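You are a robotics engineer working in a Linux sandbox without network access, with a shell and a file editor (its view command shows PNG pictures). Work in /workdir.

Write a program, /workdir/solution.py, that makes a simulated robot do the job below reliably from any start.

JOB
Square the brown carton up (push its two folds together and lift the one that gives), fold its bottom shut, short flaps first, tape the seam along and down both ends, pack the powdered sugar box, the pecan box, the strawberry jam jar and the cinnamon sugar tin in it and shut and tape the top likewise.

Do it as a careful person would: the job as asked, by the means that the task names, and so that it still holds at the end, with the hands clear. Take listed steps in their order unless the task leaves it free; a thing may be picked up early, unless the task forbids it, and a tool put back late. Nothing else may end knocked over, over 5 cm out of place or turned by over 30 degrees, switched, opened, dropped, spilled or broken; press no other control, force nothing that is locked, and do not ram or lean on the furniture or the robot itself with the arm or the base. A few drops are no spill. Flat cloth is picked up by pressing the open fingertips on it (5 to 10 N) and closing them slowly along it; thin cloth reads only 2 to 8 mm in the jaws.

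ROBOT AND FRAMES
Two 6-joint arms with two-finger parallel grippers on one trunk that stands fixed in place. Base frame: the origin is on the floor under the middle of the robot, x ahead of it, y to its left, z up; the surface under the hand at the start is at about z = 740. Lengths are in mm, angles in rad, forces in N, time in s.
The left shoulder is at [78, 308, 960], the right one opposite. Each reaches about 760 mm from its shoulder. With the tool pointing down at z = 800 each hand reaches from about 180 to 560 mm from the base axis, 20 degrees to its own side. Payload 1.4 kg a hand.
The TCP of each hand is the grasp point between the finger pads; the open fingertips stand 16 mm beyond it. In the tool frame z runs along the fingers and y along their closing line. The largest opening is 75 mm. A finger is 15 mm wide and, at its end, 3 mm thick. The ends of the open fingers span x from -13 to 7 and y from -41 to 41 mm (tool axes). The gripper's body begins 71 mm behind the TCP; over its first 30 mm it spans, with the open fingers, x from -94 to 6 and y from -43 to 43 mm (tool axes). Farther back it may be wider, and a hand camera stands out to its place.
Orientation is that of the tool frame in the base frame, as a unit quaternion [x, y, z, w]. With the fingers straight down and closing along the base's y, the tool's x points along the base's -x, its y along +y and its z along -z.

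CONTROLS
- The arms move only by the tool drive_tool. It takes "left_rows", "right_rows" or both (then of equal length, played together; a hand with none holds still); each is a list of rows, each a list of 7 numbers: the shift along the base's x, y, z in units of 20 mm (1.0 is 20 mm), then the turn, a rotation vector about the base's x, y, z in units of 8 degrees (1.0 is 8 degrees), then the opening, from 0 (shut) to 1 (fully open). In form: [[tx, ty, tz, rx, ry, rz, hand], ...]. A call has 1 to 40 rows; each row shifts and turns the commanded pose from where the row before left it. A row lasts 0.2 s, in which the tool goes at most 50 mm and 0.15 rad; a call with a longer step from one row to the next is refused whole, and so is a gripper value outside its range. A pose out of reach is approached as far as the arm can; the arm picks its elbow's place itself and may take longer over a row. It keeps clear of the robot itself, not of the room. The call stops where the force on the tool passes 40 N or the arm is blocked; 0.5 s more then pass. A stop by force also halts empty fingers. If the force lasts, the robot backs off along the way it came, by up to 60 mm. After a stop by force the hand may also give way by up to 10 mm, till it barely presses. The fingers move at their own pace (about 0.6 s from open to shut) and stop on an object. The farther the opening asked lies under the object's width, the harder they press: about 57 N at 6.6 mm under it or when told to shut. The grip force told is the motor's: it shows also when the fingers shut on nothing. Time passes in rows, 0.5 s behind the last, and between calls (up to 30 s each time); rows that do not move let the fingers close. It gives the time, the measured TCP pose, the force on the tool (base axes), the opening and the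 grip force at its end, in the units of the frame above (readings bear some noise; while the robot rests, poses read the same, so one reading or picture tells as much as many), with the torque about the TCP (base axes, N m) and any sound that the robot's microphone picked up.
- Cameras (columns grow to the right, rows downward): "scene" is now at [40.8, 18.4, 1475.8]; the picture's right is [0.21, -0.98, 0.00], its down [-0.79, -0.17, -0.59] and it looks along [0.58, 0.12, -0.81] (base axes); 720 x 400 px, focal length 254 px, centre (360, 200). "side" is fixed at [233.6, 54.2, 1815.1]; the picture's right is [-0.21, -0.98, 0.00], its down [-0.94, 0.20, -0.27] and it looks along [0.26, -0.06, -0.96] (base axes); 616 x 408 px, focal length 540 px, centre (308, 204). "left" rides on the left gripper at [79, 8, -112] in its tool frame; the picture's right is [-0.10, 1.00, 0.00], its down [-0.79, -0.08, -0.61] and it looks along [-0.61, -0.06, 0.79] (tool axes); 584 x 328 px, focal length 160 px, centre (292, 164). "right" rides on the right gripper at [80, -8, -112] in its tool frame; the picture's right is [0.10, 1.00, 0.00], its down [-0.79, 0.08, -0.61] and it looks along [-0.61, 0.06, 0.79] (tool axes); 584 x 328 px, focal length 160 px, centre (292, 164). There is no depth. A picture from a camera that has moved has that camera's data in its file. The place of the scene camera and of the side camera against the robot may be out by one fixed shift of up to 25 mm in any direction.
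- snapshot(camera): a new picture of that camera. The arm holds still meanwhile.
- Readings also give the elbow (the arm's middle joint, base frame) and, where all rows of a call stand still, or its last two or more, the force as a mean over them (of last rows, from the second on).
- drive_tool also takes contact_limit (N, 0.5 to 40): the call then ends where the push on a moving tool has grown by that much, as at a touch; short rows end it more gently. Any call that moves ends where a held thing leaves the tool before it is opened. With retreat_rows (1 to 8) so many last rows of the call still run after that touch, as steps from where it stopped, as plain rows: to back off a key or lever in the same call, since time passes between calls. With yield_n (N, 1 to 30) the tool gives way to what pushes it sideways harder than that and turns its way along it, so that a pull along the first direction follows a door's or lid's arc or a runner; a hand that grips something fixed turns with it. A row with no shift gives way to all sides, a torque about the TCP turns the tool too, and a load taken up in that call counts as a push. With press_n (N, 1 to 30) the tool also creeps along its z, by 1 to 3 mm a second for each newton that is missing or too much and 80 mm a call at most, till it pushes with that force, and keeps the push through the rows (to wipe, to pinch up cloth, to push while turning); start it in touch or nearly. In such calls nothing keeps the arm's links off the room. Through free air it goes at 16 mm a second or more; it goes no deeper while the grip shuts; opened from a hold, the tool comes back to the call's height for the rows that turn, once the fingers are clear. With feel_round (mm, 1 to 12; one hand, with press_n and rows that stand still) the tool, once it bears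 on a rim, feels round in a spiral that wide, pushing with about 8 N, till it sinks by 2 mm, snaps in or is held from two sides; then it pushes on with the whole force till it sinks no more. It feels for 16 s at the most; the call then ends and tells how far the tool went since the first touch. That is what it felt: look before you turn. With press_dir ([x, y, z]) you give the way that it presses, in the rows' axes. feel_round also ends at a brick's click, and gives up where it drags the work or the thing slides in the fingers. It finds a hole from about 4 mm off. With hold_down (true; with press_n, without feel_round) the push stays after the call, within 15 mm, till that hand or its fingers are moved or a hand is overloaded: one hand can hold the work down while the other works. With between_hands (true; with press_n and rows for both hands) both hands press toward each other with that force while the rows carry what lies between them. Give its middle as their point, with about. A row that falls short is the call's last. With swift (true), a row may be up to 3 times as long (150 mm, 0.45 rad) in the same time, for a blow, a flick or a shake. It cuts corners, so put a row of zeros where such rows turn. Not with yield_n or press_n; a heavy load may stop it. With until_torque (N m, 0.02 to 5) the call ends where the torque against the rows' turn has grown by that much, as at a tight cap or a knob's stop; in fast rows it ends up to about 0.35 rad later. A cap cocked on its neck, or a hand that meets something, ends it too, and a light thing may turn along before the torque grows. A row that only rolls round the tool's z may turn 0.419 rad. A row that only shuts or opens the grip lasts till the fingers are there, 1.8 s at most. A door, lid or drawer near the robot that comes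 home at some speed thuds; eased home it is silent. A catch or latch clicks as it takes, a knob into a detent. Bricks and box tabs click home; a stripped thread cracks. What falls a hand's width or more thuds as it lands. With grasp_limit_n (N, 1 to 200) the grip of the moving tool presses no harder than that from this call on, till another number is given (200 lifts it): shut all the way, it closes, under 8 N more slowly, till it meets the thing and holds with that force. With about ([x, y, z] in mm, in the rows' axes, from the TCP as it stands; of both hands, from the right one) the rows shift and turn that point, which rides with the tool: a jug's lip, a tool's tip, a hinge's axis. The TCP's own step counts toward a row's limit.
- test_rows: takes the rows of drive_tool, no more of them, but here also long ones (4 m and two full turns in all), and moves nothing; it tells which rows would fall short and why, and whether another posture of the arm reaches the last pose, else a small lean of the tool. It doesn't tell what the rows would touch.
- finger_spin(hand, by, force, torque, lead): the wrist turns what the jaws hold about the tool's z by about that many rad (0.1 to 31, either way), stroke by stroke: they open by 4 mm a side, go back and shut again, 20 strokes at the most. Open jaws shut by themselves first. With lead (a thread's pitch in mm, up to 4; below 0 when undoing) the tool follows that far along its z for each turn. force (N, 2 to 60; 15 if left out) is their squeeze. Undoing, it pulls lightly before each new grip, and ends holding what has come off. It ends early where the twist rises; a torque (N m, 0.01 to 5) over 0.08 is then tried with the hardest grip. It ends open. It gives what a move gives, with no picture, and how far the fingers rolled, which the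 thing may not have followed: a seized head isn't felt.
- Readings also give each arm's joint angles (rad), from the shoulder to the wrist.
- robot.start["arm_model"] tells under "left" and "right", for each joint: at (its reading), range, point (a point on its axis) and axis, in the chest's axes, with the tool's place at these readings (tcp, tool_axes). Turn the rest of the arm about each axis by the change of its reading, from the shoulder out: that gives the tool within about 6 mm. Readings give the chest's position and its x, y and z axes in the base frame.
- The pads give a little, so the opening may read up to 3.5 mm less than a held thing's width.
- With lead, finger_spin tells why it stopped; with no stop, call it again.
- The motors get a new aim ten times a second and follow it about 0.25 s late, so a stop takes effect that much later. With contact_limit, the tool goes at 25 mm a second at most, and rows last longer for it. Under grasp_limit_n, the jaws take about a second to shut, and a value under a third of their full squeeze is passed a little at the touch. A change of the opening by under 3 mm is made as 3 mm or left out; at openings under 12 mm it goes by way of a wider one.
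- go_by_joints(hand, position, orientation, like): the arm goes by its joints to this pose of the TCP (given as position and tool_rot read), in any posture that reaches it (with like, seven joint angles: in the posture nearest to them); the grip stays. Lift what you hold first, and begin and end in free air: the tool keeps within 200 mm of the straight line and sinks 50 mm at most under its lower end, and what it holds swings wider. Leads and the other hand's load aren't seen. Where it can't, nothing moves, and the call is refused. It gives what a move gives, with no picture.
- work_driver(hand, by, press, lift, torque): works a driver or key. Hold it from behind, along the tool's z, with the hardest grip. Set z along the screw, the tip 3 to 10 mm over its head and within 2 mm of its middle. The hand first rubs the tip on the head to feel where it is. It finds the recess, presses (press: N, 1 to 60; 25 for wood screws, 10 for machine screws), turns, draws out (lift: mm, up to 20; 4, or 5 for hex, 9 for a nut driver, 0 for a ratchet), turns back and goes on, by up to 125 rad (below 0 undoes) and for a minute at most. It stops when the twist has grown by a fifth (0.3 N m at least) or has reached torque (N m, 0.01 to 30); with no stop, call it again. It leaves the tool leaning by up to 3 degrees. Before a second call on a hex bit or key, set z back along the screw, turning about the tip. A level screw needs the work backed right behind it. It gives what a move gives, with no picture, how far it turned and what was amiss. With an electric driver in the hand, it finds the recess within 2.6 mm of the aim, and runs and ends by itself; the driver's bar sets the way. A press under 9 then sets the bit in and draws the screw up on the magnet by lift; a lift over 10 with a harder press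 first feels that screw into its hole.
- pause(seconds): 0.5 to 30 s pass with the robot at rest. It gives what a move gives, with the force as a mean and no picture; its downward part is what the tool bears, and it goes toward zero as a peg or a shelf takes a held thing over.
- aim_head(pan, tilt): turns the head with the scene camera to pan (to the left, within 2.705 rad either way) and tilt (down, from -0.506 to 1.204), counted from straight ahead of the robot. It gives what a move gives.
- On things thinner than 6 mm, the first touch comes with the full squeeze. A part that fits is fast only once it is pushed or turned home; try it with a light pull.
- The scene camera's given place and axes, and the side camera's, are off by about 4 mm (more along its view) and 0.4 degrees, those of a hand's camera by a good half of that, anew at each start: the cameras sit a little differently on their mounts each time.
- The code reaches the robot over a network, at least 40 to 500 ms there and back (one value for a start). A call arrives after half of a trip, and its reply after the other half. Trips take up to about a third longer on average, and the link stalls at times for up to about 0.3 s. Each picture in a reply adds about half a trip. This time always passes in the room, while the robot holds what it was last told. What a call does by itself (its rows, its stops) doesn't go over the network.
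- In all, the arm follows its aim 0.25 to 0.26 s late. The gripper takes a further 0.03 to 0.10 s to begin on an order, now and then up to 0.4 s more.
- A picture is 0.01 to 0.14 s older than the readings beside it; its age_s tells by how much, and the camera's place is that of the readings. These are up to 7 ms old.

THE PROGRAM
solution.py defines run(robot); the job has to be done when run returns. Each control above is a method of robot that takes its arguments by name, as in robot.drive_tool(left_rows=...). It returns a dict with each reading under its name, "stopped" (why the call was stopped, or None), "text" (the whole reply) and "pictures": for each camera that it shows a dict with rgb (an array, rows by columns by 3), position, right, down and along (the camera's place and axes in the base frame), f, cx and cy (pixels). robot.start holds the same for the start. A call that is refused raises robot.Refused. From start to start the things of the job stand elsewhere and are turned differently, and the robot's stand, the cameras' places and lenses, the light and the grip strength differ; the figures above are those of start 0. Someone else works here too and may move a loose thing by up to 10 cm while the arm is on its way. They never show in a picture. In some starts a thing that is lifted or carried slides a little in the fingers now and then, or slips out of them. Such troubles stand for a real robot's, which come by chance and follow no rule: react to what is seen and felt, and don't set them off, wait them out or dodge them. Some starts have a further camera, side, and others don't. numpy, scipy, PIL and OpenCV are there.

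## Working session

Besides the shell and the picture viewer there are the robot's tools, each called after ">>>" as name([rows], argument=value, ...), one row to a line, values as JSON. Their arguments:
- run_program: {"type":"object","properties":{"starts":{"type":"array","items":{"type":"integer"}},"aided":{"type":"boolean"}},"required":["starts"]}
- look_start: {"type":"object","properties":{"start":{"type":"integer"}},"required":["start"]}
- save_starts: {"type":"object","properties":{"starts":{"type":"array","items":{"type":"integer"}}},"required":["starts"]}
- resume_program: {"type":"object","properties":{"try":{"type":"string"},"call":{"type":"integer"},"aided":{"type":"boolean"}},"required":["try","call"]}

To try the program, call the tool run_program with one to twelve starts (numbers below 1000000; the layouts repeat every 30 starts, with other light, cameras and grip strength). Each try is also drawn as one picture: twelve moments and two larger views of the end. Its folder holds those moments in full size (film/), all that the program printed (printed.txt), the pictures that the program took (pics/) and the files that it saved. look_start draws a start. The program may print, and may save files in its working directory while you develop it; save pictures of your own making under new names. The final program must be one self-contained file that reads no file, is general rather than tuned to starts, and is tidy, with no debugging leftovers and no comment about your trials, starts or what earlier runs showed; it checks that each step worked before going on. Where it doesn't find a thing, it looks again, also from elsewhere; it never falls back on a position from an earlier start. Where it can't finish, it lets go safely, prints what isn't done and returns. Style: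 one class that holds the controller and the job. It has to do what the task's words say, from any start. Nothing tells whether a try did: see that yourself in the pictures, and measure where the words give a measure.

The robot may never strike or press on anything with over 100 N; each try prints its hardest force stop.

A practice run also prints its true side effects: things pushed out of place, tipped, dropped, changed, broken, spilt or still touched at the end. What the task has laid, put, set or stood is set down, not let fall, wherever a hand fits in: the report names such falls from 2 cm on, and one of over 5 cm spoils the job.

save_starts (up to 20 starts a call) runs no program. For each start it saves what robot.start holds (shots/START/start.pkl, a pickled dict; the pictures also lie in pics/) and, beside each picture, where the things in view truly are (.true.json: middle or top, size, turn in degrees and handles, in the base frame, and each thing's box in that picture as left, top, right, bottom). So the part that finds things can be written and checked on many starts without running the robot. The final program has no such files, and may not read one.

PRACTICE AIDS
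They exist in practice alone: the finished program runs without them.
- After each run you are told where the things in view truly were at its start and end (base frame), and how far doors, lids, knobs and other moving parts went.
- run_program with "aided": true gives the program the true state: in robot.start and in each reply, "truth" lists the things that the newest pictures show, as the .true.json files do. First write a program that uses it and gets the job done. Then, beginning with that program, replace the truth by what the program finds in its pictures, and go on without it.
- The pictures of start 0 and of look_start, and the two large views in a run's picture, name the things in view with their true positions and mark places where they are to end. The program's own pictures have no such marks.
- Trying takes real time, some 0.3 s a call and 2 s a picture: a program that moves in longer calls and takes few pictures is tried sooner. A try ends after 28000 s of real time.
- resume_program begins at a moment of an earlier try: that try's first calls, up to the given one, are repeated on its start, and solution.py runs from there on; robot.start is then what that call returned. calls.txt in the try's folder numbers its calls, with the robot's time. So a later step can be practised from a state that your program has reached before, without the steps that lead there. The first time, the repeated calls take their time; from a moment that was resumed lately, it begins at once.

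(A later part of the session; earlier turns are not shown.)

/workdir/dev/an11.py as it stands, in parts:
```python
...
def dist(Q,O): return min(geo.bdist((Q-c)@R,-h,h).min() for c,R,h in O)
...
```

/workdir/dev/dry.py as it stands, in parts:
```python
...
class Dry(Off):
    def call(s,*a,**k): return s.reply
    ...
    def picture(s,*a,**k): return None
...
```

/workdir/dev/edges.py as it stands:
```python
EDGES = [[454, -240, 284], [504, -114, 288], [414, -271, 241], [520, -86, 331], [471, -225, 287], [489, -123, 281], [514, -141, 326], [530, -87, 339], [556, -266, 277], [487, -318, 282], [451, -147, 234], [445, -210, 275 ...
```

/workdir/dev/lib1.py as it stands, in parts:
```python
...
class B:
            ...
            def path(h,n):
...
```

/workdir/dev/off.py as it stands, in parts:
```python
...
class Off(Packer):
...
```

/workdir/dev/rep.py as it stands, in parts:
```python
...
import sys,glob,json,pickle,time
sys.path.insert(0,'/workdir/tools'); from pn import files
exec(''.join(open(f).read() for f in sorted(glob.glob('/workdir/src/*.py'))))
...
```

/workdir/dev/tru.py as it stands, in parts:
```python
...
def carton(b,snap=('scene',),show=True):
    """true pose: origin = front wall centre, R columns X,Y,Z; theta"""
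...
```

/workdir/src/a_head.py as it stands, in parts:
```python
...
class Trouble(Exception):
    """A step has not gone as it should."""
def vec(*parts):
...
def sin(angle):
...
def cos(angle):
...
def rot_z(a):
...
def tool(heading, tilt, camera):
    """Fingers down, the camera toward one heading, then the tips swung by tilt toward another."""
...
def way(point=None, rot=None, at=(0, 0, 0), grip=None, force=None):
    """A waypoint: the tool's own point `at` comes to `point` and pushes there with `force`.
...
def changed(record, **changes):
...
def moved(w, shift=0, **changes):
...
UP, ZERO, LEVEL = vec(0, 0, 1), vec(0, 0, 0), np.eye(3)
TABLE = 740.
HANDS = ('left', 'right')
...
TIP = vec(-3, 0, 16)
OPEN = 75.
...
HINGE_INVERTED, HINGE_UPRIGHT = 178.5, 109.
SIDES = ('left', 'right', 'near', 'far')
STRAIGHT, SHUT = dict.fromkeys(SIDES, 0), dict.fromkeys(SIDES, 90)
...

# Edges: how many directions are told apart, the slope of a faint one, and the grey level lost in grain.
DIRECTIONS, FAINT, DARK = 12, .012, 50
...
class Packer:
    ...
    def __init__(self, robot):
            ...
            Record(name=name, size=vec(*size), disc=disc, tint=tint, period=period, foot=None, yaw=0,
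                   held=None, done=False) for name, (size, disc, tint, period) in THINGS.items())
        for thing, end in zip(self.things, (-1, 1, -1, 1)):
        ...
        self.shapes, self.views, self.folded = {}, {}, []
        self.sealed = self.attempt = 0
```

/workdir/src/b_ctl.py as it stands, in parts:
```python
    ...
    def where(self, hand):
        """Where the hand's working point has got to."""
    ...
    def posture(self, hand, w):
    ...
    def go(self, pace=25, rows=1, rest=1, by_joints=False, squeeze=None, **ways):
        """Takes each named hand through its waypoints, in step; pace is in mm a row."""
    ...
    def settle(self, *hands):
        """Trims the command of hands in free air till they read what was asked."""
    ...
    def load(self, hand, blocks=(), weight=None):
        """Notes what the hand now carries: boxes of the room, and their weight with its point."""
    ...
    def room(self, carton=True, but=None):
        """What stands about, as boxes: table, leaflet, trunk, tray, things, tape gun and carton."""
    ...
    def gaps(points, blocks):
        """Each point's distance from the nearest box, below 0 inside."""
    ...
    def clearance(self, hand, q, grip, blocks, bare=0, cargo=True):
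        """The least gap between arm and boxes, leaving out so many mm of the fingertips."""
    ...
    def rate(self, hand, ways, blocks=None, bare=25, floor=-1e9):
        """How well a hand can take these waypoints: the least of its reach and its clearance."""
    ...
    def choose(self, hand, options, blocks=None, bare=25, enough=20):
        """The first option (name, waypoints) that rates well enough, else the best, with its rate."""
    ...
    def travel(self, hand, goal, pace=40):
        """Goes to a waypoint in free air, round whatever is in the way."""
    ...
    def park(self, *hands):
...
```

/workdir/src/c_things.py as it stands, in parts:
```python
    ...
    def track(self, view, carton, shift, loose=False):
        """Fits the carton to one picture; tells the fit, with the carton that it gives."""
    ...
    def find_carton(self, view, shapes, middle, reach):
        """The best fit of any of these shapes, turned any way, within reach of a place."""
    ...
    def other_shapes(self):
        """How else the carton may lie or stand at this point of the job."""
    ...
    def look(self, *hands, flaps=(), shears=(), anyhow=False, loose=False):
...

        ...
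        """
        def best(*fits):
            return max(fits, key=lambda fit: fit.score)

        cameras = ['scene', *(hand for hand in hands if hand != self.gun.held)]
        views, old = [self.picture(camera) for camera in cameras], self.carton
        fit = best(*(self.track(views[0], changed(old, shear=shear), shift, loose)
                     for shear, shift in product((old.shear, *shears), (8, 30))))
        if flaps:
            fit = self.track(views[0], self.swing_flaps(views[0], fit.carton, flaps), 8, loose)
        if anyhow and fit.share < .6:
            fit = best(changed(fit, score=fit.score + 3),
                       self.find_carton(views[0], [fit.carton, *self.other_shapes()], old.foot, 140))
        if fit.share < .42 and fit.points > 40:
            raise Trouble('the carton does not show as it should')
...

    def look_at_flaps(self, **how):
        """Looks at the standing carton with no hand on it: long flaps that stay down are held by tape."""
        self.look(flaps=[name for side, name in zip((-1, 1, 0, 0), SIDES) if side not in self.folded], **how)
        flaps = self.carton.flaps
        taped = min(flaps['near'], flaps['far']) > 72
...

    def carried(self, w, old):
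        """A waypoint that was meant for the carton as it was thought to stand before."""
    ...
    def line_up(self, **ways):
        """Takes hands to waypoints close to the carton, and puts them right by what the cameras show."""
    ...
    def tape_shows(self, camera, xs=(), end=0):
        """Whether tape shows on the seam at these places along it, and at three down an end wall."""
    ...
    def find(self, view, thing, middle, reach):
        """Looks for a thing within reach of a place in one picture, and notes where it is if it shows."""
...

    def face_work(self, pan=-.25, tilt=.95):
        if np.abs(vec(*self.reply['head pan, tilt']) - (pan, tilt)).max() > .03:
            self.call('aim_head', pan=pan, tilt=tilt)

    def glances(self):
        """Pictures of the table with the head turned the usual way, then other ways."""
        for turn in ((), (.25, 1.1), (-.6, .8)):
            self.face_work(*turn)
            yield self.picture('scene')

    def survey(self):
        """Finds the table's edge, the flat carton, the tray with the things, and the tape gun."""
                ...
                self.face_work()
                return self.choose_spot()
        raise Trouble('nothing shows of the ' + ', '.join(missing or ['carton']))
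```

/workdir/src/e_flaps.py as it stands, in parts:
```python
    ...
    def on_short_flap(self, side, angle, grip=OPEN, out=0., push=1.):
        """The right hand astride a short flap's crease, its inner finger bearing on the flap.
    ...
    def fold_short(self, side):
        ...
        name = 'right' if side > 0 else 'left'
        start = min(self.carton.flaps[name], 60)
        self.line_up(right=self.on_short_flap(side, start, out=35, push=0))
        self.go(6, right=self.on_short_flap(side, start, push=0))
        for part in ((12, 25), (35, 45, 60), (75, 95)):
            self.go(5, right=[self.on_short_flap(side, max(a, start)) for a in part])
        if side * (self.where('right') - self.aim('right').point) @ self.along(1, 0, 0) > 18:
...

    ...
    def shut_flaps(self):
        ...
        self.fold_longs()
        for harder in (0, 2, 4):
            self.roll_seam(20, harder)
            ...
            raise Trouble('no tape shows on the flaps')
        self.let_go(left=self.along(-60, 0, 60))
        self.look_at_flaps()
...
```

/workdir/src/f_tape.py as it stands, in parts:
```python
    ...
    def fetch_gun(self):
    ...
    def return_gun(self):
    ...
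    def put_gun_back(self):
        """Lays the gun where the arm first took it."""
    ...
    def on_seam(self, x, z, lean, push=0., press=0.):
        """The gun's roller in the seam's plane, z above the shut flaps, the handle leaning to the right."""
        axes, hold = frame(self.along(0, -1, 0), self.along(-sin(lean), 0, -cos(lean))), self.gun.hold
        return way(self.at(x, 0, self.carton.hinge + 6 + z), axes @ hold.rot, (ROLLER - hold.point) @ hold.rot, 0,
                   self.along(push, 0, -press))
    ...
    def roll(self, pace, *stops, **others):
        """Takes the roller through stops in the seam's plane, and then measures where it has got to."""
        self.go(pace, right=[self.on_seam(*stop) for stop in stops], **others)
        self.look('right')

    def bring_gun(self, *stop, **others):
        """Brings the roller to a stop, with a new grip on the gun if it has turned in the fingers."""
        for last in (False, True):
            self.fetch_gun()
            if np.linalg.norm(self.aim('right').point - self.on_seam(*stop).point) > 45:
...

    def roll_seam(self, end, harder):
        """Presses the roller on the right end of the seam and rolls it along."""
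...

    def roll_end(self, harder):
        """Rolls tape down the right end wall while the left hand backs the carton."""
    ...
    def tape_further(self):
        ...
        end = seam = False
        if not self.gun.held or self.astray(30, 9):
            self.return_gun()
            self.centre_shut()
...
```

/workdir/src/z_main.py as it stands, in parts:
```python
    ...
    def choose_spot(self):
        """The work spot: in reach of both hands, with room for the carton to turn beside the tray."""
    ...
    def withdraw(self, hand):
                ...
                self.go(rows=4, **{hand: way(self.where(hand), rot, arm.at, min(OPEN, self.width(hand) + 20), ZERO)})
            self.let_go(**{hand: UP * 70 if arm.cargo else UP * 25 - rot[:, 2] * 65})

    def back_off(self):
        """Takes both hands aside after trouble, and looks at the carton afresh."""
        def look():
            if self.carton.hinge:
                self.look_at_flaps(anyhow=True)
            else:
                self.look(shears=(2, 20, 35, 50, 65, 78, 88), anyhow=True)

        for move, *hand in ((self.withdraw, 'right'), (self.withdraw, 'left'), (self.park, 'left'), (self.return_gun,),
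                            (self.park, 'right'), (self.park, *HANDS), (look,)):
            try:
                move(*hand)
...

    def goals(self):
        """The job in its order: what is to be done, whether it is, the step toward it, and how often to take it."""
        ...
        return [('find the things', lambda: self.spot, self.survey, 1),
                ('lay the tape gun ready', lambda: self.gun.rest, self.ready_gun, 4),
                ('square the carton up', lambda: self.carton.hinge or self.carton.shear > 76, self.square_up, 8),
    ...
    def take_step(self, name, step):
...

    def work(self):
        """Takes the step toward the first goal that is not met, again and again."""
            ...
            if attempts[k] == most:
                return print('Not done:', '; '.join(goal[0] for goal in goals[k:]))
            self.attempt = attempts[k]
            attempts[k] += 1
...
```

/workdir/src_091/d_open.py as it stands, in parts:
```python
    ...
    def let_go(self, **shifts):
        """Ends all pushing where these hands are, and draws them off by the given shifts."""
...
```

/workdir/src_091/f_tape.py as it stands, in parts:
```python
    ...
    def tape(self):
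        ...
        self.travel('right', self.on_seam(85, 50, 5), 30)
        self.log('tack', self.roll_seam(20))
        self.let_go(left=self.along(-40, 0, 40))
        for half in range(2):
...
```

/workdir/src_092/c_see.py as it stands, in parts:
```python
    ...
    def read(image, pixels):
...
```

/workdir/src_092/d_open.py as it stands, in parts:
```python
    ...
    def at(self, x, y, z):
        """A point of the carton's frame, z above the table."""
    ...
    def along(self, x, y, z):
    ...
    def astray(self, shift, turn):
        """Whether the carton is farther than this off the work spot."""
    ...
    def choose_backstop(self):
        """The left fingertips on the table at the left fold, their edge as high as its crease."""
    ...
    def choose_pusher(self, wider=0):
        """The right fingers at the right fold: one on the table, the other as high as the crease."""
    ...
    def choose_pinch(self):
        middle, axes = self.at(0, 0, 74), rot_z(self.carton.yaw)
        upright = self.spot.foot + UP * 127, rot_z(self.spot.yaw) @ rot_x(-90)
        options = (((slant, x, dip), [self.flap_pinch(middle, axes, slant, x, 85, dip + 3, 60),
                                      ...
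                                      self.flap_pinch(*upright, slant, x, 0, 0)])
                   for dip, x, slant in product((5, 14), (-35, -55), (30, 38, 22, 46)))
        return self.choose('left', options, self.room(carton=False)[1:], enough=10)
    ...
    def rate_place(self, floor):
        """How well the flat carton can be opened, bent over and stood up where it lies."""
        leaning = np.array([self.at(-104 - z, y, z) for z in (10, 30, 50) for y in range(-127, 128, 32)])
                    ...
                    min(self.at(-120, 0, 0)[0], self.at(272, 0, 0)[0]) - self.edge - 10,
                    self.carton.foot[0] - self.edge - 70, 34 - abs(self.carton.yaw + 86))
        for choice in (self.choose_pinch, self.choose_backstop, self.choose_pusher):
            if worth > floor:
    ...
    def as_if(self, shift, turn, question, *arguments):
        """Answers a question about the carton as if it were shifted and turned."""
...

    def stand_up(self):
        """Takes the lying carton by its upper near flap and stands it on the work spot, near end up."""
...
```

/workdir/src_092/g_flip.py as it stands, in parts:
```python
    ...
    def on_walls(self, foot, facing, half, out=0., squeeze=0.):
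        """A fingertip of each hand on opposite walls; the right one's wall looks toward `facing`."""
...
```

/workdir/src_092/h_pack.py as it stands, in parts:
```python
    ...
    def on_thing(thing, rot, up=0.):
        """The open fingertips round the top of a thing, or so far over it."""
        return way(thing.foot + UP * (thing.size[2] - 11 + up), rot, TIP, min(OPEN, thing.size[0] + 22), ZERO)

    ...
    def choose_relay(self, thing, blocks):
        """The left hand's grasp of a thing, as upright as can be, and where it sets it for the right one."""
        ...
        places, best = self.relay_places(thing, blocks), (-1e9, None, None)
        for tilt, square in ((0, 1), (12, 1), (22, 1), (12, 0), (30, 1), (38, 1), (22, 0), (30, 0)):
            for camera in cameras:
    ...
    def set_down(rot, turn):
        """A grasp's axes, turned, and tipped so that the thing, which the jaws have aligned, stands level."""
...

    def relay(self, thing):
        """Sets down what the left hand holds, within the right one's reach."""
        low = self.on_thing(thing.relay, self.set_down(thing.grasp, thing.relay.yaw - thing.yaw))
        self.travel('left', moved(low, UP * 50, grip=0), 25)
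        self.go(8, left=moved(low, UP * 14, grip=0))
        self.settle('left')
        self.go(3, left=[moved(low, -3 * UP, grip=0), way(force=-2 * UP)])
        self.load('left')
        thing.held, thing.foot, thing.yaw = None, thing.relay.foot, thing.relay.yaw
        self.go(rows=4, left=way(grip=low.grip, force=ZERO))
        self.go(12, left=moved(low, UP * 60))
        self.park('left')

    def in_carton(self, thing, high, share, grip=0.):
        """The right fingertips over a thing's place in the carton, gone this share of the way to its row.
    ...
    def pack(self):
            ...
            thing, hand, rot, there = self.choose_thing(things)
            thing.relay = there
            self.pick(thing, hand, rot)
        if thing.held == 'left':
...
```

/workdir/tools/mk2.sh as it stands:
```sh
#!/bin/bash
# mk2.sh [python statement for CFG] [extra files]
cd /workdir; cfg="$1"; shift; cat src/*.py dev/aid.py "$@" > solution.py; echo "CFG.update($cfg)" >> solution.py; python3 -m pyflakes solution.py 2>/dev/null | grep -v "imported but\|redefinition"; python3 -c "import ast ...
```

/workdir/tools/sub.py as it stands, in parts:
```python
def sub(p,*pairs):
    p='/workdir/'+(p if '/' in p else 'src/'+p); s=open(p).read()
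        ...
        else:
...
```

```bash
cd /workdir; cp -r src src_093
cat > /tmp/e1.py <<'E'
import sys; sys.path.insert(0,'/workdir/tools')
from sub import sub
sub('src/f_tape.py',
("""        return way(self.at(x, 0, self.carton.hinge + 6 + z), axes""","""        return way(self.at(x, self.veer + .6 * press, self.carton.hinge + 6 + z), axes"""),
("""        self.look('right')

    def bring_gun""","""        self.look('right')
        self.veer = np.clip(self.veer - .7 * (self.where('right') - self.carton.foot) @ self.along(0, 1, 0), -9, 9)

    def bring_gun"""),
("""        for last in (False, True):
            self.fetch_gun()""","""        self.veer = 0
        for last in (False, True):
            self.fetch_gun()"""),
(("    def roll_seam(self, end, harder):","    def roll_end("),'''    def roll_seam(self, end, harder=0):
        """Rolls tape from the seam's right end; starts farther out, or presses harder, till it shows there."""
        x, press = 95, 6.5 + harder
        for _ in range(4):
            self.bring_gun(x, 34, 5)
            x = 84 if self.tape_shows('scene', [93])[0] else x
            self.roll(3, (x, 11, 5), (x, 11, 5, 0, press))
            if self.where('right')[2] < TABLE + self.carton.hinge + 6:
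                raise Trouble('the roller has slipped off the carton')
            self.roll(4, (x, 11, 5, -1, press), ((x + end) / 2, 11, 5, -1, press))
            self.go(4, right=self.on_seam(end, 11, 5, -1, press))
            self.go(8, right=[self.on_seam(end, 11, 5), self.on_seam(end, 45, 5), self.on_seam(125, 60, 5)])
            self.look()
            inner, outer = self.tape_shows('scene', (76, 93))
            if inner and outer:
                return
            x, press, end = (x + 5, press, 60) if inner else (x, min(11, press + 2), end)
        raise Trouble('no tape shows on the end of the seam')

'''),
("""        if not self.gun.held or self.astray(30, 9):
            self.return_gun()""","""        if not self.gun.held or self.astray(30, 9):
            self.return_gun()"""),
)
sub('src/e_flaps.py',
(("        for harder in (0, 2, 4):","        self.let_go(left=self.along(-60"),"        self.roll_seam(20)\n"),
("""        start = min(self.carton.flaps[name], 60)
        self.line_up(right=self.on_short_flap(side, start, out=35, push=0))
        self.go(6, right=self.on_short_flap(side, start, push=0))
""","""        self.line_up(right=self.on_short_flap(side, 0, out=35, push=0))
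        self.go(6, right=self.on_short_flap(side, 0, push=0))
"""),
("[self.on_short_flap(side, max(a, start)) for a in part]","[self.on_short_flap(side, angle) for angle in part]"),
)
sub('src/c_things.py',
("""            fit = best(changed(fit, score=fit.score + 3),
                       self.find_carton(views[0], [fit.carton, *self.other_shapes()], old.foot, 140))
""","""            other = self.find_carton(views[0], [fit.carton, *self.other_shapes()], old.foot, 140)
            fit = other if other.share > .5 and other.score > fit.score + 3 else fit
"""),
("""        def best(*fits):
            return max(fits, key=lambda fit: fit.score)

""",""),
("""        fit = best(*(self.track(views[0], changed(old, shear=shear), shift, loose)
                     for shear, shift in product((old.shear, *shears), (8, 30))))
""","""        fit = max((self.track(views[0], changed(old, shear=shear), shift, loose)
                   for shear, shift in product((old.shear, *shears), (8, 30))), key=lambda fit: fit.score)
"""),
("""        self.look(flaps=[name for side, name in zip((-1, 1, 0, 0), SIDES) if side not in self.folded], **how)
""","""        self.look(flaps=('near', 'far'), **how)
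"""),
("""        for turn in ((), (.25, 1.1), (-.6, .8)):
""","""        for turn in GLANCES:
"""),
("""    def face_work(self, pan=-.25, tilt=.95):
        if np.abs(vec(*self.reply['head pan, tilt']) - (pan, tilt)).max() > .03:
            self.call('aim_head', pan=pan, tilt=tilt)
""","""    def face_work(self, turn=GLANCES[0]):
        if np.abs(vec(*self.reply['head pan, tilt']) - turn).max() > .03:
            self.call('aim_head', pan=turn[0], tilt=turn[1])
"""),
("self.face_work(*turn)","self.face_work(turn)"),
("""    def survey(self):""",'''    def find_again(self):
        """Looks for the carton, however it may lie now, and for the tape gun."""
        self.face_work(GLANCES[(self.lost - 1) % 3])
        if self.carton.hinge:
            self.look_at_flaps(anyhow=True)
        else:
            self.look(shears=(2, 20, 35, 50, 65, 78, 88), anyhow=True)
        gun = self.gun
        if not gun.held and not self.find(self.picture('right'), gun, gun.foot, 160):
            self.find(self.views['scene'], gun, gun.foot, 200)
        if gun.rest and not gun.held and (math.dist(gun.foot, gun.rest[0]) > 70 or abs(gun.yaw - gun.rest[1]) > 20):
            gun.rest = None
        self.face_work()
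        self.lost = 0

    def survey(self):'''),
)
sub('src/a_head.py',
("""# Edges: how many""","""# The head's pan and tilt (rad) for the work, and for looking elsewhere.
GLANCES = ((-.25, .95), (.25, 1.1), (-.6, .8))

# Edges: how many"""),
("self.sealed = self.attempt = 0","self.sealed = self.attempt = self.lost = self.veer = 0"),
("held=None, done=False) for","held=None, done=False, grasp=None, relay=None) for"),
)
sub('src/z_main.py',
("UP * 70 if arm.cargo else UP * 25 - rot[:, 2] * 65","UP * 70 if arm.cargo else UP * 10 - rot[:, 2] * 100"),
(("    def back_off(self):","    def goals("),'''    def back_off(self):
        """Takes both hands aside after trouble; what lies where is then in doubt."""
        self.lost += 1
        for move, *hand in ((self.withdraw, 'right'), (self.withdraw, 'left'), (self.park, 'left'),
                            (self.return_gun,), (self.park, 'right'), (self.park, *HANDS)):
            try:
                move(*hand)
            except Trouble as trouble:
                print('While backing off:', trouble)

'''),
("""                ('lay the tape gun ready', lambda: self.gun.rest, self.ready_gun, 4),""","""                ('find the carton again', lambda: not self.lost, self.find_again, 40),
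                ('lay the tape gun ready', lambda: self.gun.rest, self.ready_gun, 8),"""),
("""                return print('Not done:', '; '.join(goal[0] for goal in goals[k:]))
""","""                return self.give_up([name] + [goal[0] for goal in goals[k + 1:] if not self.spot or not goal[1]()])
"""),
("""    def work(self):""",'''    def give_up(self, undone):
        """Sets down what the hands hold, and tells what is left to do."""
        for thing in self.things:
            if thing.held:
                self.take_step(f'set the {thing.name} down', lambda: self.relay(thing))
        if self.gun.home is not None:
            self.take_step('put the tape gun back', lambda: (self.return_gun(), self.put_gun_back()))
        print('Not done:', '; '.join(undone))

    def work(self):'''),
)
sub('src/h_pack.py',
("""        return way(thing.foot + UP * (thing.size[2] - 11 + up), rot, TIP,""","""        beyond = rot[:, 2] * (14, 14, 0) * bool(thing.disc)
        return way(thing.foot + beyond + UP * (thing.size[2] - 11 + up), rot, TIP,"""),
(("    def relay(self, thing):","    def in_carton("),'''    def relay(self, thing):
        """Sets a thing down on the table or the tray."""
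        hand, low = thing.held, self.on_thing(thing.relay, self.set_down(thing.grasp, thing.relay.yaw - thing.yaw))
        self.travel(hand, moved(low, UP * 50, grip=0), 25)
        self.go(8, **{hand: moved(low, UP * 14, grip=0)})
        self.settle(hand)
        self.go(3, **{hand: [moved(low, -3 * UP, grip=0), way(force=-2 * UP)]})
        self.load(hand)
        thing.held, thing.foot, thing.yaw = None, thing.relay.foot, thing.relay.yaw
        self.go(rows=4, **{hand: way(grip=low.grip, force=ZERO)})
        self.go(12, **{hand: moved(low, UP * 60)})
        self.park(hand)

'''),
("thing.relay = there\n","thing.relay = there or changed(thing)\n"),
)
sub('src/d_open.py',
("""        middle, axes = self.at(0, 0, 74), rot_z(self.carton.yaw)
        upright""","""        \"\"\"The left hand's grasp of the lying tube, slanted enough for the lower finger to pass the side flap.\"\"\"
        middle, axes = self.at(140 * cos(self.carton.shear), 0, 74), rot_z(self.carton.yaw)
        upright"""),
("""for dip, x, slant in product((5, 14), (-35, -55), (30, 38, 22, 46)))""","""for dip, (x, slant) in product((5, 14, 20), ((-35, 30), (-35, 37), (-15, 25), (-50, 37))))"""),
("for choice in (self.choose_pinch, self.choose_backstop, self.choose_pusher):","for choice in (self.choose_backstop, self.choose_pusher):"),
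("How well the flat carton can be opened, bent over and stood up where it lies.","How well the flat carton can be opened and bent over where it lies."),
("""    def stand_up(self):""",'''    def rate_tube(self):
        """How well the tube can be taken where it lies."""
        far_end = np.array([self.at(x, y, 5) for x in (-104, 0, 104) for y in (0, 60, 127)])
        return min(12, self.choose_pinch()[0], self.gaps(far_end, self.room(carton=False)[1:]).min())

    def push_tube(self):
        """Pushes the lying tube away from the robot, if the left arm has no room to take it there."""
        by = max((0, *range(30, 140, 20)), key=lambda by: self.as_if(self.along(0, by, 0), 0, self.rate_tube) - by / 15)
        if by:
            x, z = 70 * cos(self.carton.shear), 140 * sin(self.carton.shear) - 8
            stops = (-165, z + 55), (-165, z), (by - 143, z), (by - 160, z), (by - 160, z + 55)
            options = ((None, [way(self.at(x, *stop), self.tool(-90, tilt, -90), TIP, OPEN) for stop in stops])
                       for tilt in (0, 8, -8, 16))
            old, ways = self.carton, self.choose('right', options, self.room(carton=False)[1:], enough=12)[2]
            self.line_up(right=ways[0])
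            self.go(7, right=[self.carried(w, old) for w in ways[1:]])
            self.carton = changed(self.carton, foot=self.at(0, by, 0))
            self.park('right')
            self.look()

    def stand_up(self):'''),
("""        self.choose_spot()
        hinge,""","""        self.choose_spot()
        self.push_tube()
        hinge,"""),
)
E
python3 /tmp/e1.py; cat dev/dry.py
```

```text
"""dry run of the job's code paths on an ideal robot: catches crashes, reach and clearance"""
exec(open('/workdir/dev/off.py').read())
class Dry(Off):
    def call(s,*a,**k): return s.reply
    def joints(s,h): return s.arm[h].q if hasattr(s.arm[h],'q') else super().joints(h)
    def width(s,h):
        f=sys._getframe(1); n=f.f_code.co_name
        return 3 if n=='pinch_flap' else 22 if n=='take_gun' else f.f_locals['thing'].size[0] if n=='pick' else s.arm[h].grip
    def picture(s,*a,**k): return None
    def find(s,*a): return True
    def look_at(s,*a): return 0
    def check_hold(s): return 0
    def face_work(s,*a): pass
    def look(s,*a,**k): s.carton=changed(s.carton,flaps=dict(s.carton.flaps))
    def tape_shows(s,cam,xs=(),end=0): return np.array([True]*12 if not end and len(xs)<5 else [s.tp>1]*6+[s.tp>0]*6 if not end else [s.tp>(end<0)])
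    def roll_end(s,h): super().roll_end(h); s.tp+=1
    def push_folds(s,*a):
        super().push_folds(*a); s.carton.foot=s.carton.foot
    def take_step(s,name,step):
        if 'long' in name: s.tp=0
        s.stage=name; print(name,s.attempt) if s.verbose else 0; step()
for st in map(int,sys.argv[1:]):
    P=Dry(st,len(sys.argv)==2); P.names=[]
    import io,contextlib; buf=io.StringIO()
    try:
        with contextlib.redirect_stdout(sys.stdout if P.verbose else buf): P.work()
    except Exception as e: print('EXC',repr(e)[:60],end=' ')
    print(st,'' if 'is packed' in buf.getvalue() else buf.getvalue()[:40],' '.join(f'{k}={v:.0f}' for k,v in P.worst.items()),flush=True)
```

```bash
cd /workdir; cat dev/off.py | head -50; (timeout 550 python3 dev/dry.py $(seq 0 14) > /tmp/d1.txt 2>&1 &  timeout 550 python3 dev/dry.py $(seq 15 29) > /tmp/d2.txt 2>&1; wait); cat /tmp/d1.txt /tmp/d2.txt | cut -c1-220
```

```text
"""offline: a Packer on an ideal robot in one of the saved layouts"""
import sys,glob,json,pickle,time
sys.path.insert(0,'/workdir/dev')
import lays
exec(''.join(open(f).read() for f in sorted(glob.glob('/workdir/src/*.py'))))
exec(open('/workdir/dev/edges.py').read())
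np.set_printoptions(precision=0,suppress=True,linewidth=200)
NAMES={'powdered sugar box':'sugar','pecan box':'pecan','strawberry jam jar':'jar','cinnamon sugar tin':'tin'}
class Fake:
    Refused=KeyError
    def __init__(s,st): s.start=pickle.load(open(f'/workdir/shots/{st}/start.pkl','rb'))
class Off(Packer):
    def __init__(s,st,verbose=False):
        super().__init__(Fake(st)); L=lays.layout(st); s.verbose=verbose; s.stage=''; s.worst={}
        s.carton=Record(foot=L['O'],yaw=L['Y'],shear=2,hinge=0,flaps=STRAIGHT,under=STRAIGHT,taped=False); s.edge=EDGES[st][2]
        for t in s.things: t.foot=vec(*L['items'][t.name]['centre'][:2],744); t.yaw=L['items'][t.name]['yaw']
        s.tray.foot,s.tray.yaw=L['tray'][:2]
        G=json.load(open('/workdir/dev/guns.json')) if glob.glob('/workdir/dev/guns.json') else {}
        g=L['gun'] or (str(st) in G and (vec(*G[str(st)][:2],740),G[str(st)][2])) or (vec(s.edge+215,L['O'][1]-340,740),8); s.gun.foot,s.gun.yaw=g[:2]; s.choose_spot()
        for h in HANDS: sd=s.arm[h].side; s.arm[h].q=s.posture(h,way(vec(330,440*sd,970),tool(20*sd,20,180+20*sd)))[0]
    def where(s,h): return s.aim(h).point
    def settle(s,*a): pass
    def log(s,*a): pass
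    def look(s,*a,**k): pass
    def look_at(s,*a,**k): pass
    def take_over(s,h):
        if not hasattr(s.arm[h],'q'): super().take_over(h)
    def play(s,plan,rest,squeeze):
        f=sys._getframe(1)
        while f.f_code.co_name in ('play','go','step'): f=f.f_back
        trav=f.f_code.co_name=='travel'
        if trav: f=f.f_back
        n=len(next(iter(plan.values()))); mg={h:99 for h in plan}; cl={h:(99,'') for h in plan}; hh=99
        for i in sorted({*range(0,n,2),n-1}):
            for h,st in plan.items(): a=s.arm[h]; a.q,a.grip,a.force,a.at=st[i]
            for h in plan:
                a=s.arm[h]; mg[h]=min(mg[h],s.rate(h,[s.aim(h)])); o=HANDS[h=='left']
                cl[h]=min(cl[h],min((s.clearance(h,a.q,max(a.grip,50*bool(a.cargo)),[b]),f'room{j}') for j,b in enumerate(s.room(False,s.gun if 'gun' in f.f_code.co_name else f.f_locals.get('thing'))) if j),(s.clearance(h,a.q,a.grip,s.room(False)[:1],25)+5,'table'),(s.clearance(h,a.q,max(a.grip,50*bool(a.cargo)),s.carton_blocks() if trav else s.plates(),0 if trav or 'pack_thing'==f.f_code.co_name else 30),'carton'),(s.clearance(h,a.q,a.grip,s.hand_blocks(o)),'hand'))
        bad=any(mg[h]<4 or cl[h][0]<(-9 if cl[h][1]=='carton' else 2) for h in plan)
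        while f.f_code.co_name in ('line_up','between','roll','park','let_go'): f=f.f_back
        if s.verbose: print(f"   {f.f_code.co_name}:{f.f_lineno-f.f_code.co_firstlineno}{'T' if trav else ''} n{n}",*[f'{h[0]} ik {mg[h]:.0f} {cl[h][1]} {cl[h][0]:.0f};' for h in plan])
        elif bad:
            for h in plan:
                for what,v,lim in (('ik',mg[h],4),(cl[h][1],cl[h][0],-9 if cl[h][1]=='carton' else 2)):
                    k=f"{f.f_code.co_name}{'T' if trav else ''}{'^' if s.sealed else ''}.{h[0]}.{what}"
                    if v<lim: s.worst[k]=min(s.worst.get(k,99),v)
        return True
    def plates(s):
        c=s.carton
        if not c.hinge: return [block(ZERO,LEVEL,(0,0,0),(1,1,1))]
EXC ValueError('too many values to unpack (expected 2)') 0  
EXC ValueError('too many values to unpack (expected 2)') 1  
EXC ValueError('too many values to unpack (expected 2)') 2  carry.r.room2=-8 push_tubeT.r.room2=-11 push_tube.r.room2=-11
EXC ValueError('too many values to unpack (expected 2)') 3  
EXC ValueError('too many values to unpack (expected 2)') 4  
EXC ValueError('too many values to unpack (expected 2)') 5  
EXC ValueError('too many values to unpack (expected 2)') 6  
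EXC ValueError('too many values to unpack (expected 2)') 7  
EXC ValueError('too many values to unpack (expected 2)') 8  
EXC ValueError('too many values to unpack (expected 2)') 9  skim.l.ik=1 carry.l.ik=1 bend_over.l.ik=2
EXC ValueError('too many values to unpack (expected 2)') 10  
EXC ValueError('too many values to unpack (expected 2)') 11  
EXC ValueError('too many values to unpack (expected 2)') 12  
EXC ValueError('too many values to unpack (expected 2)') 13  
EXC ValueError('too many values to unpack (expected 2)') 14  
EXC ValueError('too many values to unpack (expected 2)') 15  
EXC ValueError('too many values to unpack (expected 2)') 16  
EXC ValueError('too many values to unpack (expected 2)') 17  
EXC ValueError('too many values to unpack (expected 2)') 18  
EXC ValueError('too many values to unpack (expected 2)') 19  
EXC ValueError('too many values to unpack (expected 2)') 20  
EXC ValueError('too many values to unpack (expected 2)') 21  
EXC ValueError('too many values to unpack (expected 2)') 22  
EXC ValueError('too many values to unpack (expected 2)') 23  skim.l.room6=1
EXC ValueError('too many values to unpack (expected 2)') 24  push_tubeT.r.room2=-1 push_tube.r.room2=-1 stand_up.l.ik=-6
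EXC ValueError('too many values to unpack (expected 2)') 25  
EXC ValueError('too many values to unpack (expected 2)') 26  
EXC ValueError('too many values to unpack (expected 2)') 27  
EXC ValueError('too many values to unpack (expected 2)') 28  bend_over.l.room2=-11 stand_upT.l.room2=-12 stand_up.l.room2=-12 pinch_flap.l.room2=-11
EXC ValueError('too many values to unpack (expected 2)') 29  
```

```bash
cd /workdir; sed -i 's/np.array(\[True\]\*12 if not end and len(xs)<5/np.array([True]*len(xs) if not end and len(xs)<5/' dev/dry.py; sed -i 's/def take_step(s,name,step):/def take_step(s,name,step):\n        if "stand" in name: print("[tube",s.carton.foot[:2],round(s.carton.yaw),"edge",s.edge,"]",end=" ",file=sys.stderr)/' dev/dry.py; (timeout 570 python3 dev/dry.py $(seq 0 14) > /tmp/d1.txt 2>&1 &  timeout 570 python3 dev/dry.py $(seq 15 29) > /tmp/d2.txt 2>&1; wait); cat /tmp/d1.txt /tmp/d2.txt | cut -c1-260
```

```text
0  take_endsT^.l.room2=-4 take_ends^.l.room2=-6 turn_over^.l.room2=-5 leave_ends^.l.room2=-3 relay^.l.table=2 roll_longT^.l.room2=-0 roll_long^.l.room2=-0
1  take_endsT^.l.room2=-4 take_ends^.l.room2=-6 turn_over^.l.room2=-5 leave_ends^.l.room2=-3 relay^.l.table=-5 roll_longT^.l.room2=-0 roll_long^.l.room2=-0
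2  carry.r.room2=-8 push_tubeT.r.room2=-11 push_tube.r.room2=-11 take_endsT^.l.room2=-4 take_ends^.l.room2=-6 turn_over^.l.room2=-5 leave_ends^.l.room2=-3 relay^.l.table=2 roll_longT^.l.room2=0 roll_long^.l.room2=0
3  take_endsT^.l.room2=-4 take_ends^.l.room2=-6 turn_over^.l.room2=-5 leave_ends^.l.room2=-3 relay^.l.table=2 roll_longT^.l.room2=-0 roll_long^.l.room2=-0
4  take_endsT^.l.room2=-4 take_ends^.l.room2=-6 turn_over^.l.room2=-5 leave_ends^.l.room2=-3 relay^.l.table=2 relay^.l.room3=-4 pick^.r.room3=1 roll_longT^.l.room2=-0 roll_long^.l.room2=-0
5  take_endsT^.l.room2=-4 take_ends^.l.room2=-6 turn_over^.l.room2=-5 leave_ends^.l.room2=-3 relay^.l.table=2 roll_longT^.l.room2=-0 roll_long^.l.room2=-0
6  take_endsT^.l.room2=-4 take_ends^.l.room2=-6 turn_over^.l.room2=-5 leave_ends^.l.room2=-3 relay^.l.table=-6 pick^.l.room3=0 roll_longT^.l.room2=-0 roll_long^.l.room2=-0
7  take_endsT^.l.room2=-4 take_ends^.l.room2=-6 turn_over^.l.room2=-5 leave_ends^.l.room2=-3 relay^.l.table=2 roll_longT^.l.room2=-0 roll_long^.l.room2=-0
8  take_endsT^.l.room2=-4 take_ends^.l.room2=-6 turn_over^.l.room2=-5 leave_ends^.l.room2=-3 relay^.l.table=2 roll_longT^.l.room2=-0 roll_long^.l.room2=-0
9  skim.l.ik=1 carry.l.ik=1 bend_over.l.ik=2 bring_to_spotT.r.room2=-4 bring_to_spot.r.room2=-4 take_endsT^.l.room2=-4 take_ends^.l.room2=-6 turn_over^.l.room2=-7 leave_ends^.l.room2=-3 relay^.l.room3=-4 roll_longT^.l.room2=2 roll_long^.l.room2=2 bring_to_spot
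10  take_endsT^.l.room2=-4 take_ends^.l.room2=-6 turn_over^.l.room2=-5 leave_ends^.l.room2=-3 relay^.l.table=2 roll_longT^.l.room2=-0 roll_long^.l.room2=-0
11  take_endsT^.l.room2=-4 take_ends^.l.room2=-6 turn_over^.l.room2=-5 leave_ends^.l.room2=-3 relay^.l.table=2 roll_longT^.l.room2=-0 roll_long^.l.room2=-0
12  take_endsT^.l.room2=-4 take_ends^.l.room2=-6 turn_over^.l.room2=-5 leave_ends^.l.room2=-3 relay^.l.table=2 roll_longT^.l.room2=0 roll_long^.l.room2=0
13  take_endsT^.l.room2=-4 take_ends^.l.room2=-6 take_ends^.r.room9=-2 turn_over^.l.room2=-5 leave_ends^.l.room2=-3 relay^.l.table=2 roll_longT^.l.room2=-0 roll_long^.l.room2=-0
14  take_endsT^.l.room2=-4 take_ends^.l.room2=-6 take_ends^.r.room9=-2 turn_over^.l.room2=-5 leave_ends^.l.room2=-3 relay^.l.table=2 roll_longT^.l.room2=-0 roll_long^.l.room2=-0
[tube [ 404. -240.] -102 edge 284 ] [tube [ 504. -114.] -100 edge 288 ] [tube [ 339. -271.] -99 edge 241 ] [tube [ 445. -111.] -83 edge 331 ] [tube [ 396. -300.] -88 edge 287 ] [tube [ 489. -173.] -100 edge 281 ] [tube [ 439. -141.] -88 edge 326 ] [tube [ 430.
16  take_endsT^.l.room2=-4 take_ends^.l.room2=-6 take_ends^.r.room9=-2 turn_over^.l.room2=-5 leave_ends^.l.room2=-3 relay^.l.table=2 roll_longT^.l.room2=-0 roll_long^.l.room2=-0
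17  take_endsT^.l.room2=-4 take_ends^.l.room2=-6 turn_over^.l.room2=-5 leave_ends^.l.room2=-3 relay^.l.table=2 pickT^.l.ik=-6 pick^.l.ik=-6 relayT^.l.ik=-5 relay^.l.ik=-0 roll_longT^.l.room2=-0 roll_long^.l.room2=-0
18  take_endsT^.l.room2=-4 take_ends^.l.room2=-6 turn_over^.l.room2=-5 leave_ends^.l.room2=-3 relay^.l.room3=-4 roll_longT^.l.room2=-0 roll_long^.l.room2=-0
19  take_endsT^.l.room2=-4 take_ends^.l.room2=-6 turn_over^.l.room2=-5 leave_ends^.l.room2=-3 relay^.l.table=2 roll_longT^.l.room2=-0 roll_long^.l.room2=-0
20  bring_to_spotT.r.room2=1 bring_to_spot.r.room2=1 take_endsT^.l.room2=-4 take_ends^.l.room2=-6 turn_over^.l.room2=-6 leave_ends^.l.room2=-3 relay^.l.room3=-4 roll_longT^.l.room2=1 roll_long^.l.room2=1
21  take_endsT^.l.room2=-4 take_ends^.l.room2=-6 turn_over^.l.room2=-5 leave_ends^.l.room2=-3 relay^.l.table=2 roll_longT^.l.room2=-0 roll_long^.l.room2=-0
22  take_endsT^.l.room2=-4 take_ends^.l.room2=-6 turn_over^.l.room2=-5 leave_ends^.l.room2=-3 relay^.l.table=2 roll_longT^.l.room2=-0 roll_long^.l.room2=-0
23  skim.l.room6=1 bring_to_spotT.r.room2=-4 bring_to_spot.r.room2=-4 take_endsT^.l.room2=-4 take_ends^.l.room2=-6 turn_over^.l.room2=-7 leave_ends^.l.room2=-3 relay^.l.room3=-5 roll_longT^.l.room2=2 roll_long^.l.room2=2 bring_to_spotT^.l.ik=-6 bring_to_spot^.
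24  push_tubeT.r.room2=-1 push_tube.r.room2=-1 stand_up.l.ik=-6 bring_to_spotT.r.room2=-4 bring_to_spot.r.room2=-4 take_endsT^.l.room2=-4 take_ends^.l.room2=-6 turn_over^.l.room2=-7 leave_ends^.l.room2=-3 relay^.l.room3=-4 roll_longT^.l.room2=2 roll_long^.l.ro
25  take_endsT^.l.room2=-4 take_ends^.l.room2=-6 turn_over^.l.room2=-5 leave_ends^.l.room2=-3 relay^.l.room3=-4 roll_longT^.l.room2=-0 roll_long^.l.room2=-0
26  take_endsT^.l.room2=-4 take_ends^.l.room2=-6 turn_over^.l.room2=-5 leave_ends^.l.room2=-3 relay^.l.table=2 roll_longT^.l.room2=-0 roll_long^.l.room2=-0
27  take_endsT^.l.room2=-4 take_ends^.l.room2=-6 turn_over^.l.room2=-5 leave_ends^.l.room2=-3 relay^.l.table=2 roll_longT^.l.room2=-0 roll_long^.l.room2=-0
28  bend_over.l.room2=-11 stand_upT.l.room2=-12 stand_up.l.room2=-12 pinch_flap.l.room2=-11 take_endsT^.l.room2=-4 take_ends^.l.room2=-6 turn_over^.l.room2=-5 leave_ends^.l.room2=-3 relay^.l.table=2 roll_longT^.l.room2=-0 roll_long^.l.room2=-0
29  take_endsT^.l.room2=-4 take_ends^.l.room2=-6 turn_over^.l.room2=-5 leave_ends^.l.room2=-3 relay^.l.table=2 roll_longT^.l.room2=-0 roll_long^.l.room2=-0
[tube [ 416. -180.] -90 edge 337 ] [tube [ 378. -101.] -83 edge 231 ] [tube [ 508. -262.] -100 edge 332 ] [tube [ 367. -295.] -98 edge 284 ] [tube [ 470. -154.] -100 edge 283 ] [tube [ 358. -312.] -100 edge 274 ] [tube [ 431. -176.] -100 edge 222 ] [tube [ 395
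```

```bash
cd /workdir; cat > /tmp/e2.py <<'E'
import sys; sys.path.insert(0,'/workdir/tools')
from sub import sub
sub('src/d_open.py',
("self.carton.foot[0] - self.edge - 70, 34","self.carton.foot[0] - max(self.edge + 70, 375), 34"),
("""        for choice in (self.choose_backstop, self.choose_pusher):
            if worth > floor:
                worth = min(worth, choice()[0])
""","""        for rating in (lambda: self.choose_backstop()[0], lambda: self.choose_pusher()[0], lambda: self.best_push()[0] + 6):
            if worth > floor:
                worth = min(worth, rating())
"""),
("How well the flat carton can be opened and bent over where it lies.","How well the flat carton can be opened, bent over and stood up where it lies."),
(("    def rate_tube(self):","        if by:"),'''    def best_push(self):
        """How well the left hand can take the tube after a push away from the robot, and that push."""
        def rating():
            far_end = np.array([self.at(x, y, 5) for x in (-104, 0, 104) for y in (0, 60, 127)])
            return min(12, self.gaps(far_end, self.room(carton=False)[1:]).min(), self.choose_pinch()[0])

        best = (-1e9, 0)
        for by in (0, 35, 60, 90, 120):
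            if best[0] < 12 - by / 20:
                best = max(best, (self.as_if(self.along(0, by, 0), 0, rating) - by / 20, by))
        return best

    def push_tube(self):
        """Pushes the lying tube away from the robot, if the left arm has no room to take it there."""
        by = self.best_push()[1]
'''),
("middle, axes = self.at(140 * cos(self.carton.shear), 0, 74), rot_z(self.carton.yaw)\n        upright","middle, axes = self.at(12, 0, 74), rot_z(self.carton.yaw)\n        upright"),
)
sub('dev/dry.py',("""' '.join(f'{k}={v:.0f}' for k,v in P.worst.items())""","""P.note,' '.join(f'{k}={v:.0f}' for k,v in P.worst.items() if not (k.endswith('room2') and v>-7.6) and not ('relay' in k and v>-7 and 'ik' not in k)),f'{time.process_time()-t0:.0f}s'"""),
("P.names=[]","P.names=[]; P.note=''; t0=time.process_time()"),
("""print("[tube",s.carton.foot[:2],round(s.carton.yaw),"edge",s.edge,"]",end=" ",file=sys.stderr)""","""s.note+=f'tube {s.carton.foot[:2]} {s.carton.yaw:.0f} edge {s.edge} push {s.best_push()[1]} {s.best_push()[0]:.0f}'"""))
E
python3 /tmp/e2.py;  (timeout 570 python3 dev/dry.py $(seq 0 14) > /tmp/d1.txt 2>&1 &  timeout 570 python3 dev/dry.py $(seq 15 29) > /tmp/d2.txt 2>&1; wait); cat /tmp/d1.txt /tmp/d2.txt | cut -c1-260
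```

```text
0  tube [ 404. -240.] -102 edge 284 push 35 10  10s
1  tube [ 504. -114.] -100 edge 288 push 0 10  12s
2  tube [ 389. -271.] -88 edge 241 push 90 6  9s
3  tube [ 445. -111.] -83 edge 331 push 60 9  11s
4  tube [ 396. -300.] -88 edge 287 push 90 8 pick^.r.room3=1 12s
5  tube [ 489. -173.] -100 edge 281 push 0 12  10s
6  tube [ 439. -141.] -88 edge 326 push 60 9 pick^.l.room3=0 13s
7  tube [ 430. -162.] -92 edge 339 push 60 9  11s
8  tube [ 406. -266.] -108 edge 277 push 35 10  11s
9  tube [ 462. -318.] -119 edge 282 push 0 12 skim.l.ik=1 carry.l.ik=1 bend_over.l.ik=2 bring_to_spotT^.l.ik=-6 bring_to_spot^.l.ik=-6 12s
10  tube [ 451. -147.] -108 edge 234 push 0 12  10s
11  tube [ 420. -185.] -90 edge 275 push 60 9  10s
12  tube [ 396. -242.] -88 edge 276 push 90 8  11s
13  tube [ 404. -111.] -104 edge 236 push 60 9 take_ends^.r.room9=-2 10s
14  tube [ 405. -139.] -100 edge 234 push 35 10 take_ends^.r.room9=-2 10s
15  tube [ 416. -180.] -90 edge 337 push 60 9  11s
16  tube [ 403. -101.] -100 edge 231 push 60 8 take_ends^.r.room9=-2 11s
17  tube [ 508. -262.] -100 edge 332 push 0 12 pickT^.l.ik=-6 pick^.l.ik=-6 relayT^.l.ik=-5 relay^.l.ik=-0 12s
18  tube [ 417. -270.] -98 edge 284 push 35 10 skim.l.room6=1 10s
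19  tube [ 470. -154.] -100 edge 283 push 0 11  10s
20  tube [ 383. -287.] -100 edge 274 push 60 9 skim.l.room6=1 14s
21  tube [ 431. -176.] -100 edge 222 push 35 10  11s
22  tube [ 395. -190.] -97 edge 277 push 60 9  11s
23  tube [ 382. -318.] -109 edge 286 push 35 10 skim.l.room6=1 bring_to_spotT^.l.ik=-6 bring_to_spot^.l.ik=-6 10s
24  tube [ 401. -274.] -92 edge 277 push 90 8 skim.l.room5=-3 carry.l.room5=-3 bend_over.l.room5=-3 bring_to_spotT^.l.ik=-6 bring_to_spot^.l.ik=-6 10s
25  tube [ 411. -239.] -100 edge 235 push 35 10  10s
26  tube [ 420. -223.] -88 edge 335 push 60 8  11s
27  tube [ 423. -211.] -88 edge 333 push 60 9  11s
28  tube [ 455. -275.] -100 edge 237 push 0 12  10s
29  tube [ 474. -149.] -88 edge 329 push 35 10  11s
```

```bash
cd /workdir; cat > dev/u5.py <<'E'
exec(open('/workdir/dev/off.py').read())
P=Off(9); print(P.spot)
P.carton=changed(P.carton,foot=P.spot.foot,yaw=P.spot.yaw,hinge=HINGE_UPRIGHT,shear=90,flaps=SHUT,under=SHUT)
for hinge in (HINGE_UPRIGHT,HINGE_INVERTED):
  P.carton.hinge=hinge
  for half in (74,104):
    for a in (-90,-60,-30,0):
        w=P.on_walls(P.spot.foot,P.spot.yaw+a,half,0,4)['left']; q,m=P.posture('left',w); print(hinge,half,a,q,round(m),round(P.rate('left',[w])), round(P.clearance('left',q,0,P.room(False)[:1],0)), round(P.clearance('left',q,0,P.room(False)[2:3],0)))
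P=Off(17); P.carton=changed(P.carton,foot=P.spot.foot,yaw=P.spot.yaw,hinge=HINGE_UPRIGHT,shear=90)
for t in P.things:
    w,rot,there=P.choose_relay(t,P.room(but=t)); print(t.name,t.foot,round(t.yaw),round(w),P.posture('left',P.on_thing(t,rot)),P.posture('left',P.on_thing(t,rot,60)),np.degrees(np.arccos(-rot[2,2])))
E
python3 dev/u5.py
```

```text
namespace(foot=array([ 425., -265.,  740.]), yaw=-63.63682445529228)
109.0 74 -90 [-39.  67.  52.  15. -52.  38.] 14 21 44 101
109.0 74 -60 [-42.  51.  87. -14. -40.  23.] 32 48 44 127
109.0 74 -30 [-50.  44. 103. -29. -23.  12.] 40 60 44 98
109.0 74 0 [-59.  43. 105. -33.  -4.   2.] 41 61 44 59
109.0 104 -90 [-36.  73.  39.  24. -54.  41.] 8 11 44 93
109.0 104 -60 [-39.  50.  88. -13. -43.  26.] 32 48 44 135
109.0 104 -30 [-47.  41. 110. -32. -26.  13.] 43 64 44 100
109.0 104 0 [-59.  39. 114. -38.  -4.   2.] 45 68 44 48
178.5 74 -90 [-37.  59.  61.   2. -59.  28.] 18 28 89 124
178.5 74 -60 [-41.  43.  93. -24. -44.  16.] 35 52 89 143
178.5 74 -30 [-49.  36. 108. -37. -26.   8.] 42 63 89 111
178.5 74 0 [-59.  35. 110. -40.  -4.   1.] 43 65 89 60
178.5 104 -90 [-34.  64.  51.  10. -61.  31.] 13 20 89 117
178.5 104 -60 [-37.  43.  93. -22. -48.  18.] 35 52 89 150
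178.5 104 -30 [-46.  32. 114. -39. -28.   9.] 45 68 89 111
178.5 104 0 [-59.  30. 119. -43.  -5.   1.] 41 62 89 47
powdered sugar box [598. 160. 744.] -116 15 (array([-14.,  62.,  55.,  41.,  -4.,  11.]), 15.73125457442411) (array([-14.,  59.,  47.,  52.,  -4.,  11.]), 11.824375157266179) 21.999999999999996
pecan box [556.  74. 744.] -116 11 (array([-24.,  59.,  62.,  36.,  -1.,   1.]), 19.335602488770945) (array([-24.,  55.,  56.,  47.,  -1.,   1.]), 16.149208553758903) 21.999999999999996
strawberry jam jar [686. 117. 744.] -116 -14 (array([-16.,  85.,  14.,  43.,  -0.,   0.]), -5.353699607839275) (array([-16.,  79.,  14.,  50.,  -0.,   0.]), -9.624506012422415) 38.00000000000001
cinnamon sugar tin [644.  31. 744.] -116 -3 (array([-25.,  75.,  35.,  32.,  -0.,   0.]), 5.6080454430422755) (array([-25.,  76.,  19.,  47.,  -0.,   0.]), -2.27123492536619) 38.00000000000001
```

```bash
cd /workdir; sed -i 's/(22, 0), (30, 0)):/(22, 0), (46, 1), (54, 1), (30, 0)):/' src/h_pack.py; python3 dev/u5.py | tail -2; python3 dev/dry.py 17 | tail -1; tools/mk2.sh "bad=4"; python3 -c "import ast;ast.parse(open('solution.py').read())"
```

```text
strawberry jam jar [686. 117. 744.] -116 11 (array([-16.,  68.,  53.,  13.,  -0.,   0.]), 14.47262836618842) (array([-16.,  63.,  48.,  23.,  -0.,   0.]), 12.110668590153558) 46.0
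cinnamon sugar tin [644.  31. 744.] -116 14 (array([-25.,  66.,  59.,  10.,  -0.,   0.]), 17.39578353436748) (array([-25.,  60.,  55.,  19.,  -0.,   0.]), 15.478771229549693) 46.0
17  tube [ 508. -262.] -100 edge 332 push 0 12  12s
```

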